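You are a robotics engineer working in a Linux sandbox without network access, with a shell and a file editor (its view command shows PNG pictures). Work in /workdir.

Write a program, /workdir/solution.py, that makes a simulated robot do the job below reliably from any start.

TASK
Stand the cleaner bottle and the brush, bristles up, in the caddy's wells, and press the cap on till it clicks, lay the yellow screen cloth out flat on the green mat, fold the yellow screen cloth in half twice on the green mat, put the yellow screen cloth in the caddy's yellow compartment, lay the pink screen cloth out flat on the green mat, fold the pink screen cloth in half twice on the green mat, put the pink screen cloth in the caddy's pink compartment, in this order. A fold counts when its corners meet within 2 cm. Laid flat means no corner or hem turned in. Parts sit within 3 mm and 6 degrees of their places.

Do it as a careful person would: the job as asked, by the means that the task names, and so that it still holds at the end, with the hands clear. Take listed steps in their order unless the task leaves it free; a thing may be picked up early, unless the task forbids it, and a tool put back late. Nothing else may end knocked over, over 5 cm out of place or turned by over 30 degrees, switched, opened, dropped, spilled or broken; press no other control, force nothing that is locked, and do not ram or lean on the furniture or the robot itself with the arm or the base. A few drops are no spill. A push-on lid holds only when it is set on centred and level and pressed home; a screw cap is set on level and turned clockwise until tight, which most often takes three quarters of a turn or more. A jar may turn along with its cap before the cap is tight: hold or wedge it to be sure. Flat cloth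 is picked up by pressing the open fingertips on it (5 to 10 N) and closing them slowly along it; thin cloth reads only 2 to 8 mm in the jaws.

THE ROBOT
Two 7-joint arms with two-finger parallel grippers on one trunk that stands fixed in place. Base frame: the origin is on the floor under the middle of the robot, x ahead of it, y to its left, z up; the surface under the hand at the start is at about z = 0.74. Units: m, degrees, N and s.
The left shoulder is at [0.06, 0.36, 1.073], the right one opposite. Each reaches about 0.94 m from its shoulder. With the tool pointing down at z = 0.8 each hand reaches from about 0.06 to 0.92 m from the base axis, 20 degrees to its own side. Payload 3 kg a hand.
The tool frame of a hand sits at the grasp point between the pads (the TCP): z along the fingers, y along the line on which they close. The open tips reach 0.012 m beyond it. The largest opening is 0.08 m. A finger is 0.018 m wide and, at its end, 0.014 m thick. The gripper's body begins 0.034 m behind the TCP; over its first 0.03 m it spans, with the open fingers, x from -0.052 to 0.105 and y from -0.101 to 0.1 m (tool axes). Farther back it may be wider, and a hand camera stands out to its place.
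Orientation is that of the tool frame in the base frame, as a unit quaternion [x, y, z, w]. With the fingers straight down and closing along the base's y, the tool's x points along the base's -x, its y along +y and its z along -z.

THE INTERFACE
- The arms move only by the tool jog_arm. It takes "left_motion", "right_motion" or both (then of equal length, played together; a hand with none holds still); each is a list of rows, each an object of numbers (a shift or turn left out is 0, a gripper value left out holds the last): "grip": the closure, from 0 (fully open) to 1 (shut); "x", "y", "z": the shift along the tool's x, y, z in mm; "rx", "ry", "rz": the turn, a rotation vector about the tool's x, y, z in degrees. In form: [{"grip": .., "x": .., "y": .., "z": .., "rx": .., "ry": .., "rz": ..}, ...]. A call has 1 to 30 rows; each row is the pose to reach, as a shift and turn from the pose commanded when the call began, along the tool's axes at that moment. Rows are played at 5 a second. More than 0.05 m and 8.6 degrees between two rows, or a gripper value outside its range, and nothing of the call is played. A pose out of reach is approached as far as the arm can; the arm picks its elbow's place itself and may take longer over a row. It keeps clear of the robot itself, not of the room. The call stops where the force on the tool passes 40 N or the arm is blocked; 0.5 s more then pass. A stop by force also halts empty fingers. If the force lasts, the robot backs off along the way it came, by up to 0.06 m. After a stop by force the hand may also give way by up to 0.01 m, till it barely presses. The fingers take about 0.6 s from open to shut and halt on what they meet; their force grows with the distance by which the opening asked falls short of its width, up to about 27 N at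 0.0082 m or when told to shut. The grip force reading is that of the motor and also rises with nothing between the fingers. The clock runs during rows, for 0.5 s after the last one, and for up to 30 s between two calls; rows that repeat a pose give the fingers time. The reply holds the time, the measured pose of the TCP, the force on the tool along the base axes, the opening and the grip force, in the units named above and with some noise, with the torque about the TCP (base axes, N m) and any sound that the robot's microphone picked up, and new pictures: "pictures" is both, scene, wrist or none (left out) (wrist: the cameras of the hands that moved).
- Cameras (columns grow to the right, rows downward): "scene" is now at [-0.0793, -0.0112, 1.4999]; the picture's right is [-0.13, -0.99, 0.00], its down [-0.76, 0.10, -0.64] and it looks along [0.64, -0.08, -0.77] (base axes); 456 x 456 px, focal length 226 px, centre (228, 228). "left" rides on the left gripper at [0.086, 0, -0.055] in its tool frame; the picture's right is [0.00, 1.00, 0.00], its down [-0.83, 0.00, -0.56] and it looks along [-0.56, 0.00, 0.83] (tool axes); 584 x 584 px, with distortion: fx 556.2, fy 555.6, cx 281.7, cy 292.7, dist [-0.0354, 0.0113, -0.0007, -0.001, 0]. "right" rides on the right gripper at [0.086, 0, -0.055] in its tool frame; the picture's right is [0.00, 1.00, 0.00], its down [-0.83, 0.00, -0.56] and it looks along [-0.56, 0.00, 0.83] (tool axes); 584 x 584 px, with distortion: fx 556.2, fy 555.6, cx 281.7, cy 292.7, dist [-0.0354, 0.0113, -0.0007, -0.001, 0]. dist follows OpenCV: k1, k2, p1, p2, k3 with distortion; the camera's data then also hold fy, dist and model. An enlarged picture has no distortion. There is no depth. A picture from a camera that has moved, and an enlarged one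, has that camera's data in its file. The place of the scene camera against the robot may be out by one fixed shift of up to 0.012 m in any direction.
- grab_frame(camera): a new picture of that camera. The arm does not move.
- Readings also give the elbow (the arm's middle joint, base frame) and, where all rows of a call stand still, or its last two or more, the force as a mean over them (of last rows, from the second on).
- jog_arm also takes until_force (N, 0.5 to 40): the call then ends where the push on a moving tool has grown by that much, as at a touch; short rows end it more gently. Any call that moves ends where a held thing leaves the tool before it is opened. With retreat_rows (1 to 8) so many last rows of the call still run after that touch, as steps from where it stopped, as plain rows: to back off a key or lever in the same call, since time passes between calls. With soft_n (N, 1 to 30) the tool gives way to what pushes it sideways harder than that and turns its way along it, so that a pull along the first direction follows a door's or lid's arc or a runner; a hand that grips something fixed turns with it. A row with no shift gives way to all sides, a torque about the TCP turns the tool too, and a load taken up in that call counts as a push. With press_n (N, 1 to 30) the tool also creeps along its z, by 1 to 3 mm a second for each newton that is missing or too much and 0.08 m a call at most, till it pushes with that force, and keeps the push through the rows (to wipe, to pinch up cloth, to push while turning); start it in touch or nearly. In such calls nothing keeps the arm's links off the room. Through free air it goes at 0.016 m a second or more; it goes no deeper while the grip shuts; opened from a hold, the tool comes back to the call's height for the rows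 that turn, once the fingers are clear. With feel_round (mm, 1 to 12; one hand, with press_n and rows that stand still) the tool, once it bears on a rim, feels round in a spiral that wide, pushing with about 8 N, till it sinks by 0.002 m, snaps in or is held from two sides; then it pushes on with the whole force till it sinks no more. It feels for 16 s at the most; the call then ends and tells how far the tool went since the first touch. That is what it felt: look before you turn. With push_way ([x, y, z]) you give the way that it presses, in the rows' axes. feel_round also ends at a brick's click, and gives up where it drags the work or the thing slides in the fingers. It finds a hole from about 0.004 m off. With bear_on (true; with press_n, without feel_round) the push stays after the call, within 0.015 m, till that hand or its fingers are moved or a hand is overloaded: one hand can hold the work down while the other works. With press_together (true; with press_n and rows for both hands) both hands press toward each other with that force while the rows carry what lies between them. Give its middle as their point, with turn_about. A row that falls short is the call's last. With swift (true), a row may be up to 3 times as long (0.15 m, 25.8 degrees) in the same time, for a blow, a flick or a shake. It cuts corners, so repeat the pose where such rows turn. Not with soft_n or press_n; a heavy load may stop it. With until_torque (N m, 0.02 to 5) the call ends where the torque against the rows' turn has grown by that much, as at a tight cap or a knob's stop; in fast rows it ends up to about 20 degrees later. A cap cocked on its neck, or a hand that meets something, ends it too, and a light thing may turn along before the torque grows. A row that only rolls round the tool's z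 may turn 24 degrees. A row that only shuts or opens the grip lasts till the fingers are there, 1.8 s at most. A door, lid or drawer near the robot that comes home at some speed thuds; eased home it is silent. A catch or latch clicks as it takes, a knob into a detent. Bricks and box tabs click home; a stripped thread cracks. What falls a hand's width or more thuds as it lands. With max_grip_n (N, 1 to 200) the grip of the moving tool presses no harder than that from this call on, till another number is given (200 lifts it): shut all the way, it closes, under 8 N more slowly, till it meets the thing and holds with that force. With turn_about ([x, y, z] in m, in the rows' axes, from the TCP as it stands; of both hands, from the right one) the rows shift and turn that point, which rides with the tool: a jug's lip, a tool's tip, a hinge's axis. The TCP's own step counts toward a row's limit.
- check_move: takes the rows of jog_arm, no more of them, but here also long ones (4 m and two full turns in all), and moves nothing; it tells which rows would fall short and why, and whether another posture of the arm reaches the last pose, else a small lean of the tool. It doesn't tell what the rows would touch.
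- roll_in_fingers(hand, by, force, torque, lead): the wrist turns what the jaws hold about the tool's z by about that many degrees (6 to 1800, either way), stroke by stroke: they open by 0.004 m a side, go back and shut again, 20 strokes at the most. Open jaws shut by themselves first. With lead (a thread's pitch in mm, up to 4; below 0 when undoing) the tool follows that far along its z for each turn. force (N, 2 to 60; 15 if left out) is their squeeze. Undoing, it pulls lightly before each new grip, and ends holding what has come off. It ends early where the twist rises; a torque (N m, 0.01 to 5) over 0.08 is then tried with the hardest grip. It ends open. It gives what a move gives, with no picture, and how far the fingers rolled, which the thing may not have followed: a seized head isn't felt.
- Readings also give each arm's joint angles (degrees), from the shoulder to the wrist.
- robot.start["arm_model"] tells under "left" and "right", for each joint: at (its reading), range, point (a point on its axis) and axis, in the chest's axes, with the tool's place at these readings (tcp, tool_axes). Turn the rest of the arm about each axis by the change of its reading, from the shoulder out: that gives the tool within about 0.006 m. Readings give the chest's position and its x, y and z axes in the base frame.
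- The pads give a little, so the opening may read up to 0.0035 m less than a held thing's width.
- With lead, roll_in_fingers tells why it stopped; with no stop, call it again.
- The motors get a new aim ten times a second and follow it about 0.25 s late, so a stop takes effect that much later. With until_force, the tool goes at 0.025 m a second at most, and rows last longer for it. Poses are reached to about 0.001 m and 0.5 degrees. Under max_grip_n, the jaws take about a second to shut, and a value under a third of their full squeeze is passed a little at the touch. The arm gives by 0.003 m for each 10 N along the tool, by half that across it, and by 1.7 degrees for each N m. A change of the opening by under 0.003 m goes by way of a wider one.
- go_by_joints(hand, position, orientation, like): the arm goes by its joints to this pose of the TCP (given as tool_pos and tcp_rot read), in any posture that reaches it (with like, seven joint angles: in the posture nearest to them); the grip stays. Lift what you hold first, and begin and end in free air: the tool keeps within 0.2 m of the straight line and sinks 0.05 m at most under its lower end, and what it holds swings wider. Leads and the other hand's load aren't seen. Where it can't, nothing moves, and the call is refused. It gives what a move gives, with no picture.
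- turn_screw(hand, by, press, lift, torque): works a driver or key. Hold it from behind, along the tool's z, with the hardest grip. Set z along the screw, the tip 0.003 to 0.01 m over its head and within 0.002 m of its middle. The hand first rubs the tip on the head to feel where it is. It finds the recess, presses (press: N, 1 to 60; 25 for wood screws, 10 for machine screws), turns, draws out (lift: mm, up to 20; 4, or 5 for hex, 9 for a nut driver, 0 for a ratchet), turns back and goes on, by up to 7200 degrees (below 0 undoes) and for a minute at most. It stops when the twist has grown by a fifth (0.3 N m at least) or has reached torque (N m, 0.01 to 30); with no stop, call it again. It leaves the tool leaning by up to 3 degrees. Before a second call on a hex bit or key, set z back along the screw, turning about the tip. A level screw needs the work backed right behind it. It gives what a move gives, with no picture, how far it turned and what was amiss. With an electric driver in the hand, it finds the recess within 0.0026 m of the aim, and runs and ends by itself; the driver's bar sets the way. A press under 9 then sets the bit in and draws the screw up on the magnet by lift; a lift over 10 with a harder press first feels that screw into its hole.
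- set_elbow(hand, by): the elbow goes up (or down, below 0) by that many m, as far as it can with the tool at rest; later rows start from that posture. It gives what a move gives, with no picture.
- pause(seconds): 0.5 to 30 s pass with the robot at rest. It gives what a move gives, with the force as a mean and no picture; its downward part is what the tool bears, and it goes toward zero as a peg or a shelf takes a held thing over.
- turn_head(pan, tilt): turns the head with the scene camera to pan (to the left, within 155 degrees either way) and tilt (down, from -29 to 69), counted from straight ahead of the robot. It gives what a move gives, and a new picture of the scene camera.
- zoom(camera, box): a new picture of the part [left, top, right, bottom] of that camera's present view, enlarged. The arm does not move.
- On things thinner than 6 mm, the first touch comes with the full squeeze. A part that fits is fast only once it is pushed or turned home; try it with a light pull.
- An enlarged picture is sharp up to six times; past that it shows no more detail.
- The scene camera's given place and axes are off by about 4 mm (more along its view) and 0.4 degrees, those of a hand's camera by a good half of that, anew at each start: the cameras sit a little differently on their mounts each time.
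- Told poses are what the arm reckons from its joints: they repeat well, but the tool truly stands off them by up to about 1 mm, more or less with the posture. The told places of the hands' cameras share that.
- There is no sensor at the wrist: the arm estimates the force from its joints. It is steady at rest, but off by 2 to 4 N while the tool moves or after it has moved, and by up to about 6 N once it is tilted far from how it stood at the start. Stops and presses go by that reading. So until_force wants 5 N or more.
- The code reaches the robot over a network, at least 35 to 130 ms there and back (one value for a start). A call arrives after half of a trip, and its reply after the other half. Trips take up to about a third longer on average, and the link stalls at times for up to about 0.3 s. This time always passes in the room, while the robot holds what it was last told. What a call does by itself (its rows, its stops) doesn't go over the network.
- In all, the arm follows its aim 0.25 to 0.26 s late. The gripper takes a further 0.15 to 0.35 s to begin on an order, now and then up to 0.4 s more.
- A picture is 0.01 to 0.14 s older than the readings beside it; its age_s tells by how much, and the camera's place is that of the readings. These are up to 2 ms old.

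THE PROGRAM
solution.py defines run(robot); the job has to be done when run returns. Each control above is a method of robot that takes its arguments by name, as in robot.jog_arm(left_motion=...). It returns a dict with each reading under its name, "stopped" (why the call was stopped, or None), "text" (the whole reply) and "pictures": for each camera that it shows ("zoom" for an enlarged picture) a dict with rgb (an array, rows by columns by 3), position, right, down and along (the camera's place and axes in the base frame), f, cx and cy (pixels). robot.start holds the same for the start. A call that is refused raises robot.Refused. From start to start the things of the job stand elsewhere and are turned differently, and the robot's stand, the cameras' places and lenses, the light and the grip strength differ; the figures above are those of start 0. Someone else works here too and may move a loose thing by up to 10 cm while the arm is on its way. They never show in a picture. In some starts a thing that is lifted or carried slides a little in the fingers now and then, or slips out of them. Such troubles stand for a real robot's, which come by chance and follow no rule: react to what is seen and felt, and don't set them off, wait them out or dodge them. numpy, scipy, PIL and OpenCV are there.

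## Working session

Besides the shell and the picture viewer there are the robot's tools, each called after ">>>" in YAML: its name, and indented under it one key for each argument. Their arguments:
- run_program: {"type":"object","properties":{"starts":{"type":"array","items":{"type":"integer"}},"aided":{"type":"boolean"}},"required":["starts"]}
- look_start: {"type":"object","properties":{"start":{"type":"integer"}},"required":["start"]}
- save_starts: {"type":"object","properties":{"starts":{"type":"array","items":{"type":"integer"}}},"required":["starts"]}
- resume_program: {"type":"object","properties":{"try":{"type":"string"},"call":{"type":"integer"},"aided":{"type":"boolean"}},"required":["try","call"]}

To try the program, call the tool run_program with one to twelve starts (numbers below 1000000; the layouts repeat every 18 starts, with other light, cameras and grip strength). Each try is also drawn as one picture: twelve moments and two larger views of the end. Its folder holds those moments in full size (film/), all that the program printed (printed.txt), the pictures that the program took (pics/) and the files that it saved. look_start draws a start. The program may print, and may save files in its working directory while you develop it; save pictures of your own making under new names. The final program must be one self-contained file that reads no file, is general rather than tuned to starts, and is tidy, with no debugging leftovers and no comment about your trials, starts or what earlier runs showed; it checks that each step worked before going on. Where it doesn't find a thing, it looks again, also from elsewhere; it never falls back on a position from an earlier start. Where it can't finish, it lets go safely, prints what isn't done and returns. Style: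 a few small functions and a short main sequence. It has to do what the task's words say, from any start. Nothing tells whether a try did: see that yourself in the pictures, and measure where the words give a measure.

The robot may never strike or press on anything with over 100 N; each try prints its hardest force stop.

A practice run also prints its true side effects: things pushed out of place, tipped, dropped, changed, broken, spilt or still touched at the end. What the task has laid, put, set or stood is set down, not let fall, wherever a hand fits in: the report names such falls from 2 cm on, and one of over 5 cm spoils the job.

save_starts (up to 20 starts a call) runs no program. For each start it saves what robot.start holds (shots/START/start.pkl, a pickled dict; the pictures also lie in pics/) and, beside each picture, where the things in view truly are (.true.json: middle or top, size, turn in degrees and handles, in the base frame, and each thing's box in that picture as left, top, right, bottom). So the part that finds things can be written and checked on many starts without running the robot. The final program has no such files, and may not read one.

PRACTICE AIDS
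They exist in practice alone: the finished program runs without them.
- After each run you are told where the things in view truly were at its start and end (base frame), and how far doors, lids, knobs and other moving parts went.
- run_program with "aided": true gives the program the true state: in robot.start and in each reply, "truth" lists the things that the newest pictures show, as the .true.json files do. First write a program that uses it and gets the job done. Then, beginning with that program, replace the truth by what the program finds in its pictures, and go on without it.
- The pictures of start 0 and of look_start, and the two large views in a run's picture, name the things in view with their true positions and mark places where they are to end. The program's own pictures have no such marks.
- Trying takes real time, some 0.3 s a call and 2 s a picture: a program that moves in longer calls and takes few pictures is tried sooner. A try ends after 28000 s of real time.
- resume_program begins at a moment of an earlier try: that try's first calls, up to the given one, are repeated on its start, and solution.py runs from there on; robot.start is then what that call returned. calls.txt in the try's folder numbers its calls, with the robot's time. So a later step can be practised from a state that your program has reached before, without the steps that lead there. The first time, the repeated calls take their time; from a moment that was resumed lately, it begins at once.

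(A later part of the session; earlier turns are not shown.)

View /workdir/view/a.png

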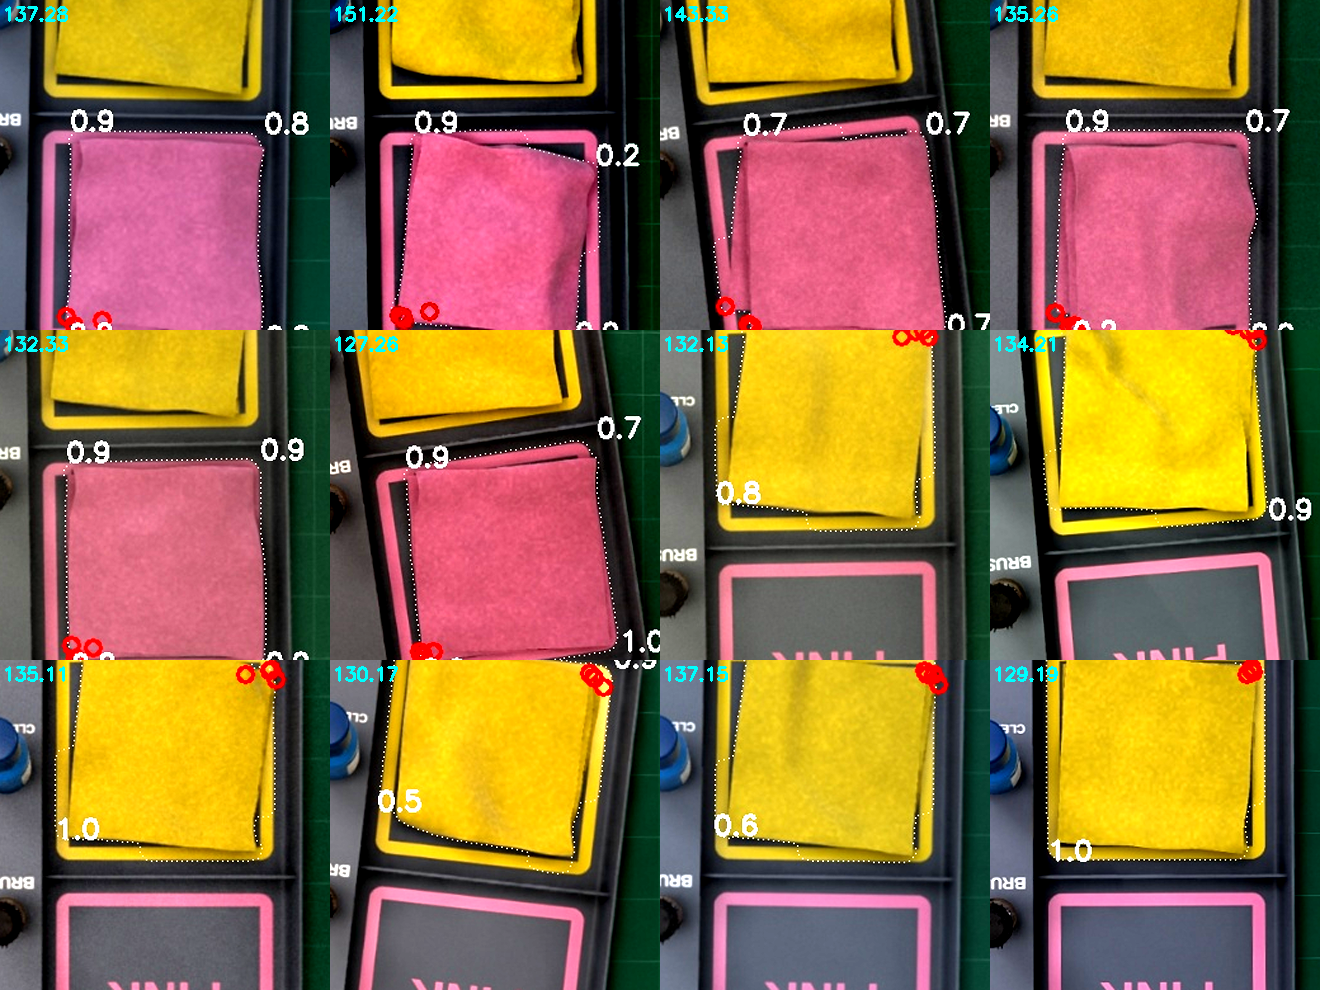

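```bash
cd /workdir; wc -l dev/*.py | tail -50; cat dev/fold.py
```

```text
    59 dev/h7.py
    31 dev/h8.py
    33 dev/h9.py
    86 dev/hooks.py
    26 dev/k0.py
    20 dev/k1.py
    20 dev/k2.py
    17 dev/k3.py
    11 dev/kinks.py
   148 dev/kit.py
    18 dev/known.py
     2 dev/known_gen.py
   122 dev/lib0.py
    27 dev/logger.py
    36 dev/main.py
    96 dev/mock.py
     4 dev/n.py
     9 dev/notes.py
    20 dev/off.py
    25 dev/p1.py
    18 dev/post.py
    68 dev/prim0.py
    13 dev/q1.py
    20 dev/rel.py
    10 dev/rep.py
    11 dev/seq.py
    12 dev/seq2.py
    14 dev/sheet.py
    15 dev/showlog.py
   550 dev/skills.py
    11 dev/sn.py
    11 dev/sn2.py
     8 dev/snaps.py
    21 dev/stows.py
    24 dev/stows2.py
    30 dev/tenttest.py
   133 dev/things.py
    13 dev/tl.py
    20 dev/trans.py
    19 dev/trans2.py
    21 dev/tucks.py
     3 dev/v0.py
     3 dev/v0b.py
     6 dev/v1.py
     2 dev/var_gen.py
    57 dev/vis0.py
    20 dev/why.py
    31 dev/x1.py
    16 dev/zs.py
  3790 total


# ---------------------------------------------------------------- folding and putting away

# The ways in which the creases are laid: both hands get at the first fold's middle line, and the right one at the second's crease
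FIRST_FOLD, SECOND_FOLD = -45, 35

# The fingers' course over a crease that is pressed down: the distance to go until its place, the TCP's height, the roll
IRONING = [(-0.008, TOUCH + 0.025, 0), (-0.022, TOUCH + 0.006, 0), (-0.024, TOUCH + 0.003, 0), (-0.024, TOUCH + 0.02, 0)]

# The right hand's course over a wall of the caddy: how far past the wall, the TCP's height, the roll
OVER_WALL = ((-0.029, 0.94, 40), (-0.019, 0.902, 38), (0.036, 0.885, 30), (0.096, 0.84, 20), (0.131, 0.8, 8),
             (0.144, 0.77, 0), (0.156, 0.764, 0))
INWARD = {'yellow': 1, 'pink': -1}      # from a compartment's outer wall, along the caddy
LEAN = -12      # keeps the right hand's camera off the bottle and the brush


def middle_line(corners, side):
    """Pinches at the middles of a side and of the one opposite."""
    a, b = ((corners[k] + corners[(k + 1) % 4]) / 2 for k in (side, side + 2))
    return by_hand(*[Spot(end + way * 0.016, heading(way) + 90, np.zeros(2))
                     for end, way in ((a, unit(b - a)), (b, unit(a - b)))])


def first_creases(bench, corners):
    """The middle lines of a flat cloth that the hands can take, the handier one first."""
    lines = [middle_line(corners, side) for side in (0, 1)]
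    return sorted(filter(bench.can_hold, lines), key=lambda spots: abs(pair_angle(spots['left'].at, spots['right'].at)))


def fold_course(bench, gap, angle):
    """Pairs of poses that draw a doubled cloth over the table's edge and on in a bend by that angle; and where they end."""
    ahead, turns = towards(angle), np.linspace(0, angle, 4)
    bend = [np.sign(angle) * 0.17 * (towards(90) - towards(turn + 90)) for turn in turns]
    end = bend[-1] + ahead * 0.045
    middles = ((np.array([-0.057, 0]), towards(90)), (end + ahead * 0.03, perp(ahead)), (end - ahead * 0.135, perp(ahead)))
    swept = [middle + side * across * (gap / 2 + 0.016) for middle, across in middles for side in (1, -1)]
    shift = bench.placed([end + ahead * 0.08, *swept])
    shift[0] -= np.clip(1.3 * strain('right', shift + end + ahead * 0.025) + 0.012, 0, 0.02)       # to be taken up again
    pairs = [pair_on(point, shift, towards(0), 0, gap) for point in over_edge(bench, shift, 0.92, 0.105)[:-1]]
    pairs += [pair(shift + point, turn, gap, TABLE + 0.072, lean(gap)) for point, turn in zip(bend, turns)]
    return pairs + [pair(shift + end, angle, gap, TOUCH + 0.012, lean(gap))], shift + end


def fold(bench, name, angle):
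    """Lifts the cloth by the middle line in the hands, so that it hangs double, and lays it down aslant. True if it stays held."""
    left, right = bench.pose('left')[:2], bench.pose('right')[:2]
    gap, ahead = dist(left, right), towards(angle)
    pairs, end = fold_course(bench, gap, angle)
    note(bench, 'held', bench.width('left'), bench.width('right'), angle)
    bench.move(in_turn(pair((left + right) / 2, pair_angle(left, right), gap, 0.92, lean(gap)), pairs[0]), speed=0.12, smooth=4)
    now(bench, 'hang')
    if not draw_along(bench, in_turn(*pairs[1:]), 0.1):
        note(bench, 'LOST', bench.width('left'), bench.width('right'))
        bench.places[name] = let_down(bench)
        return False
    now(bench, 'set')
    if angle == FIRST_FOLD:
        bench.move({hand: [()] for hand in SIDE}, opening=0.03)
        bench.move(along([(0, TOUCH + 0.035, 0)], end, ahead, angle, gap), speed=0.08)
        bench.move({hand: [()] for hand in SIDE}, opening=0.001)
        bench.move(along(IRONING, end, ahead, angle, gap), speed=0.04)
    bench.move({hand: [()] for hand in SIDE}, opening=0.02 if angle == FIRST_FOLD else 0.03)
    bench.move({hand: [(KEEP, KEEP, TOUCH + 0.08)] for hand in SIDE}, speed=0.12)
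    bench.places[name] = end - ahead * 0.045
    return True


def pinch_crease(bench, spots, least):
    """Pinches up a ridge along a middle line. True if the fingers stand apart by the least for all its layers."""
    pinch(bench, spots, 0.06, 10, 0.005, 0.005)
    if all(least < bench.width(hand) < 0.009 for hand in spots):
        return True
    note(bench, 'MISS', *[bench.width(hand) for hand in spots])
    put_back(bench, spots, 0.06)
    return False


def take_doubled(bench, spots):
    """Takes both layers of a doubled cloth by its middle line. True if both hands have them.

    Only at the crease do the layers rise together, so the right hand pinches there and lifts them into a ridge.
    The left one closes loosely round that ridge and follows it out to the open hem.
    """
    if not (hover(bench, spots, 0.06) and pinch_crease(bench, {'right': spots['right']}, 0.0033)):
        return False
    crease, hem, low, pitch = spots['right'].at, spots['left'].at, TOUCH + 0.007, bench.pose('left')[4]
    inner = crease + 0.085 * unit(hem - crease)
    bench.move({'right': [(KEEP, KEEP, TOUCH + 0.035, KEEP, 18)],
                'left': [(*inner, TOUCH + 0.05, KEEP, 15), (*inner, low)]}, speed=0.06)
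    bench.move({'left': [()]}, opening=0.01)
    bench.move({'right': [(KEEP, KEEP, low + 0.004, KEEP, pitch)], 'left': [(*hem, low, KEEP, pitch)]}, speed=0.04)
    bench.move({'left': [()]}, opening=0, max_grip_n=GRIP)
    snap(bench, 'left', f"w{bench.width('left') * 1000:.1f}")
    if 0.0038 < bench.width('left') < 0.009:
        return True
    note(bench, 'MISS', bench.width('left'), bench.width('right'))
    put_back(bench, spots, 0.07)
    return False


def fold_in_half(bench, name, corners):
    """Folds a flat cloth. Gives the corners of the doubled cloth."""
    spots = first_creases(bench, corners)[0]
    show(bench, spots, 'fold1')
    if hover(bench, spots, 0.06) and pinch_crease(bench, spots, 0.0009) and fold(bench, name, FIRST_FOLD):
        ring = bench.find_cloth(name, 0.45)
        if has_shape(ring, SIZE / 2, SIZE, 0.005):
            return corners_of(ring)
    return None


def is_packet(ring):
    return has_shape(ring, SIZE / 2, SIZE / 2, 0.012, 0.011)


def fold_again(bench, name, corners):
    """Folds a doubled cloth. Gives the corners of the packet."""
    for _ in range(5):
        spots = middle_line(corners, int(np.argmax(side_lengths(corners)[:2])))
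        if not bench.can_hold(spots):
            break
        show(bench, spots, 'fold2')
        laid = take_doubled(bench, spots) and fold(bench, name, SECOND_FOLD)
        ring = bench.find_cloth(name, 0.45)
        if laid and is_packet(ring):
            return quad(ring)
        if not has_shape(ring, SIZE / 2, SIZE, 0.013):
            break
        corners = corners_of(ring)
    return None


def grip_crease(bench, edge, inward, yaw):
    """Draws the packet's top layer back with one fingertip, which curls the crease up, and closes the other on that.

    True if all four layers are held.
    """
    bench.park('left')
    if not bench.go({'right': (*(edge + inward * 0.0035), TOUCH + 0.06, yaw, LEAN, 0)}, opening=0.039, max_grip_n=200):
        return False
    bench.move({'right': [(KEEP, KEEP, TOUCH + 0.012)]}, speed=0.1)
    bench.play({'right': [bench.pose('right')] * 6}, press_n=6)
    bench.move({'right': [bench.pose('right')[:2] + inward * 0.008]}, speed=0.01, press_n=6)
    slide(bench, {'right': inward * 0.0135}, 0.012, 0.004, 6)
    squeeze(bench, ['right'], 0.002, 0.002)
    now(bench, 'shut')
    note(bench, 'packet', bench.width('right'))
    if 0.0043 < bench.width('right') < 0.0085:
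        return True
    bench.move({'right': [()]}, opening=0.03)
    bench.move({'right': [(KEEP, KEEP, TOUCH + 0.08)]})
    return False


def take_packet(bench, name, corners):
    """Takes the folded cloth by its last crease, nearer to the open side, and lifts it till it hangs. True if it is held."""
    for _ in range(3):
        a, b = max(zip(corners, np.roll(corners, -1, axis=0)), key=lambda side: sum(side) @ towards(SECOND_FOLD))
        edge, inward = (a + b) / 2 + (0.027 + 0.005 * INWARD[name]) * unit(b - a), perp(unit(b - a))
        show(bench, {}, 'take')
        if grip_crease(bench, edge, inward, heading(-inward) + 90 * INWARD[name]):
            bench.move({'right': [(*(edge + inward * 0.07), 0.85), (*(edge + inward * 0.12), 0.94)]}, speed=0.1, smooth=3)
            return bool(holding(bench, ['right']))
        ring = bench.find_cloth(name, 0.45)
        if not is_packet(ring):
            break
        corners = quad(ring)
    return False


def over_caddy(bench, place, z, roll):
    """The right hand's pose at a place in the caddy's axes, rolled about the level crease that it holds."""
    yaw, pitch, roll = Rot.from_euler('ZXY', [bench.caddy[2] + 90, roll, -LEAN], degrees=True).as_euler('ZYX', degrees=True)
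    return (*in_caddy(bench.caddy, place), z, yaw, -pitch, roll)


def lay_in(bench, name):
    """Draws the hanging packet over its compartment's outer wall, which strokes its layers together, and lays it down."""
    way = INWARD[name]
    course = [over_caddy(bench, (way * (past - 0.193), 0.0365 + way * 0.017), z, way * roll) for past, z, roll in OVER_WALL]
    beside = over_caddy(bench, (-0.12, 0.16), 0.94, 0)
    if not (bench.reach({'right': [beside, course[0]]}, speed=0.12, smooth=4) and holding(bench, ['right'])
            and bench.reach({'right': course[1:]}, speed=0.08, smooth=3)):
        note(bench, 'LOST over the caddy', bench.width('right'))
        bench.places[name] = let_down(bench)
        return
    bench.move({'right': [()]}, opening=0.02)
    bench.move({'right': [(KEEP, KEEP, 0.9)]})


def stow(bench, name, corners):
    """Puts the packet into its compartment. True if it is seen there, still folded."""
    bench.look_at_caddy(0.47, 90, -26)
    if not take_packet(bench, name, corners):
        return False
    lay_in(bench, name)
    ring = bench.cloth_in_caddy(name)
    show(bench, {}, 'stowed'); now(bench, 'stowed')
    walls = in_caddy(bench.caddy, rectangle(COMPARTMENTS[name], 0.104, 0.102))
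    if ring is not None and 0.19 < area(ring) / SIZE ** 2 < 0.36 and all(depth_in(walls, point) > 0 for point in ring):
        return True
    fetch_back(bench, name)
    return False


def put_away(bench, name, waiting=None):
    """Lays a cloth flat, folds it twice and stows it. After a step that went wrong it begins anew."""
    bench.other = waiting and move_aside(bench, waiting)
    for _ in range(6):
        corners = lay_flat(bench, name)
        for step in (fold_in_half, fold_again):
            corners = None if corners is None else step(bench, name, corners)
        if corners is not None and stow(bench, name, corners):
            return
    raise Failed(f'the {name} cloth does not stay neatly folded')
```

```bash
cd /workdir; cat dev/main.py; cat dev/h19.py; cat dev/h18.py; cat dev/var.sh; cat dev/known.py; cat dev/mk2.sh; cat dev/v0b.py
```

```text
# ---------------------------------------------------------------- the job

STEPS = (('finding the mat and the caddy', Bench.find_bearings),
         ('standing the bottle in its well', stand_in_well, BOTTLE),
         ('standing the brush in its well', stand_in_well, BRUSH),
         ('pressing the cap on', press_cap_on),
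         ('folding the yellow cloth and putting it away', put_away, 'yellow', 'pink'),
         ('folding the pink cloth and putting it away', put_away, 'pink'))


def set_down_load(bench):
    """Sets down the part or the cloth that a hand still holds."""
    if bench.width('right') > 0.016 and bench.state['right_finger_force'] > 10:
        bench.move({'right': [(KEEP, KEEP, TOUCH + 0.02)]}, speed=0.025, until_force=6)
        bench.move({'right': [()]}, opening=0.05)
    elif holding(bench, SIDE):
        let_down(bench)


def run(robot):
    robot = Logged(robot)
    vary(robot)
    bench = Bench(robot)
    for done, (_, step, *arguments) in enumerate(STEPS):
        try:
            step(bench, *arguments)
            note(bench, 'DONE', STEPS[done][0][:24], round(bench.state['time']))
            dump(bench)
        except (Failed, robot.Refused) as trouble:
            print(f'Stopped: {trouble}. Not done:', '; '.join(name for name, *_ in STEPS[done:]))
            set_down_load(bench)
            break
    show(bench, {}, 'end')
    bench.move({hand: [(KEEP, KEEP, max(bench.pose(hand)[2], 1.0))] for hand in SIDE}, opening=0.08)

P = dict(cap=9999, snaps=1, skip=())
def zs(bench, tag):
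    bench.move({'left': [(KEEP, KEEP, TOUCH + 0.07)]})
    snap(bench, 'left', tag)
    t = truth(bench.robot.last_truth, 'yellow screen cloth')
    print(tag, [(round(k[0] * 1000), round(k[1] * 1000), round(k[2] * 1000 - 741)) for k in t['own_corners']])
    return np.array(t['own_corners'])

def run(robot):
    robot, bench, start, tag = resumed(robot)
    bench.robot.grab_frame(camera='left')
    K = np.array(truth(bench.robot.last_truth, 'yellow screen cloth')['own_corners'])
    print(K)
    k = K[:, 2].argmax()
    def frame(K):
        c = K[(k + 1) % 4, :2] + K[(k - 1) % 4, :2] - K[(k + 2) % 4, :2]
        out = unit(c - K[:, :2].mean(0))
        return K[k, :2] + out * 0.005, out
    c, out = frame(K)
    P['v0'] = 200
    bench.move({'left': [(*(c - out * 0.04), TOUCH + 0.07, -90, 0, 0)]}, opening=0.001)
    K = zs(bench, 'before')
    bench.move({'left': [(*(c - out * 0.04), TOUCH + 0.003), (*(c + out * 0.002), TOUCH + 0.003), (*(c + out * 0.002), TOUCH + 0.02)]}, speed=0.05)
    K = zs(bench, 'stroke3')
    c, out = frame(K)
    bench.move({'left': [(*(c - out * 0.04), TOUCH + 0.02), (*(c - out * 0.04), TOUCH + 0.003), (*(c - out * 0.008), TOUCH + 0.003)]}, speed=0.05)
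    bench.play({'left': [bench.pose('left')] * 10}, press_n=10)
    K = zs(bench, 'dab10')
    bench.move({'left': [(*(c - out * 0.04), TOUCH + 0.02), (*(c - out * 0.04), TOUCH + 0.003), (*(c - out * 0.008), TOUCH + 0.003)]}, speed=0.05)
    bench.play({'left': [bench.pose('left')] * 30}, press_n=20)
    K = zs(bench, 'dab20 6s')
    bench.move({'left': [(*(c - out * 0.04), TOUCH + 0.02), (*(c - out * 0.04), TOUCH + 0.001), (*(c + out * 0.01), TOUCH + 0.001)]}, speed=0.05)
    K = zs(bench, 'stroke1')
    bench.robot.pause(seconds=3)
    K = zs(bench, 'later')


def rolled(yaw, pitch, roll):
    y, p, r = Rot.from_euler('ZXY', [yaw, roll, -pitch], degrees=True).as_euler('ZYX', degrees=True)
    return y, -p, r

def run(robot):
    robot, bench, start, tag = resumed(robot); name = 'yellow'
    P.update(snaps=1, pin=0.023, curl=0.008, pf=6, level=0, stages=1, course=OVER_WALL, speed=0.08, dy=0.005, skip=('shut',), side=0, off=0, mode='div', dz=0.8); P.update(VAR); print(VAR)
    ring = bench.outline_in(bench.picture("left"), name, np.array([bench.mat[0] + 0.15, bench.room()[1] + 0.1])); seen(bench, name, ring)
    corners = quad(ring)
    a, b = max(zip(corners, np.roll(corners, -1, axis=0)), key=lambda side: sum(side) @ towards(SECOND_FOLD))
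    middle, inward = (a + b) / 2 + unit(b - a) * P['off'], perp(unit(b - a))
    P['snaps'] = 0; P['gy'] = 135 if P['mode'] == 'near' else 45
    ok = grip_crease(bench, middle, inward)
    P['snaps'] = 1
    def state(tag):
        bench.robot.grab_frame(camera='scene')
        t = truth(bench.robot.last_truth, 'yellow screen cloth'); K = np.array(t['own_corners']); p = bench.measured('right')
        R = Rot.from_euler('z', 90 - p[3], degrees=True)
        print(tag, max(round(1000 * np.linalg.norm(K[i] - K[j])) for i, j in combinations(range(4), 2)), (R.apply(K.mean(0) - p[:3]) * 1000).round().astype(int).tolist(),
              str((R.apply(K - K.mean(0)) * 1000).round().astype(int).tolist()).replace(' ', ''), t['top_z'])
    if P['stages']: state('shut')
    bench.move({'right': [(*(middle + inward * 0.07), 0.85, KEEP, KEEP, 0), (*(middle + inward * 0.12), 0.94)]}, speed=0.1, smooth=3)
    if P['stages']: state('hang')
    wall, angle = in_caddy(bench.caddy, np.add(COMPARTMENTS[name], (0.096, P['dy'] - P['off']))), bench.caddy[2]
    course = [(*(wall + towards(angle) * beyond), z, *(rolled if P['level'] else lambda *a: a)(angle + 90, -12, roll)) for beyond, z, roll in P['course']]
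    att = rolled if P['level'] else lambda *a: a
    if P['mode'] == 'far':
        wall = in_caddy(bench.caddy, np.add(COMPARTMENTS['pink'], (0.096, P['dy'] - P['off'])))
        C = list(P['course'][:4]) + [(-0.14, P['dz'] + 0.005, -8)] + [(b - 0.194, min(z, P['dz']), r) for b, z, r in P['course'][4:]]
        course = [(*(wall + towards(angle) * beyond), z, *att(angle + 90, -12, roll)) for beyond, z, roll in C]
    if P['mode'] == 'near':
        wall = in_caddy(bench.caddy, np.add(COMPARTMENTS['yellow'], (-0.096, P['dy'] - 0.005 + P['off'])))
        course = [(*(wall - towards(angle) * beyond), z, *att(angle + 90, -12, -roll * P.get('rs', 0))) for beyond, z, roll in P['course']]
    bench.move({'right': course[:1]}, speed=0.12, smooth=4)
    if P['side']:
        bench.move({'left': [P['side']]}, pictures='wrist')
    if P['stages']:
        state('over')
        for i, c in enumerate(course[1:]):
            bench.move({'right': [c]}, speed=P['speed'], smooth=2); state(f'c{i + 1}')
    else:
        bench.move({'right': course[1:]}, speed=P['speed'], smooth=3); state('laid')
    bench.move({'right': [()]}, opening=0.02)
    bench.move({'right': [(KEEP, KEEP, 0.9)]}); state('end')
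    bench.cloth_in_caddy(name); show(bench, {}, "")
#!/bin/bash
# var.sh "dict(...)" experiment.py
cd /workdir/dev; echo "
VAR = $1" > var_gen.py; ./mk2.sh known_gen.py var_gen.py $2
"""known.py run:start:call[:tag] ... -> dev/known_gen.py"""
import sys, json, re
out = []
for i, a in enumerate(sys.argv[1:]):
    run, s, call = a.split(':')[:3]
    L = [json.loads(l) for l in open(f'/workdir/runs/{run}_start{s}/log.jsonl')]
    total = len([l for l in open(f'/workdir/runs/{run}_start{s}/calls.txt') if re.match(r'\s*\d', l)])
    R = [d for d in L if 'reply' in d]
    n = total if call == 'end' else int(call)
    r = R[n - (total - len(R)) - 1]['reply']
    errors = eval([d['note'] for d in L if d.get('note', '').startswith('errors')][0][7:])
    cad = [d['note'] for d in L if d.get('note', '').startswith('caddy')]
    if cad: caddy = eval(cad[0][6:])
    else:
        t = [t for d in R for t in d['reply'].get('truth', []) if t['name'] == 'cleaning caddy'][0]; caddy = t['centre'][:2] + [t['yaw']]
    out.append(dict(start=int(s), tag=i, key=r['left_tool_pos'] + r['right_tool_pos'] + [r['time'] * 0.01], errors=errors, caddy=caddy))
    print(f'runs/{run}_start{s}', n, r['time'])
open('/workdir/dev/known_gen.py', 'w').write('\nKNOWN = ' + repr(out) + '\n')
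#!/bin/bash
cd /workdir/dev; cat core.py cam.py things.py cloth.py skills.py fold.py kit.py logger.py hooks.py "$@" > ../solution.py; python3 -m py_compile ../solution.py; date

P = dict(cap=1150, snaps=1, skip=('down', 'up', 'over', 'laid'))
def vary(robot): pass
```

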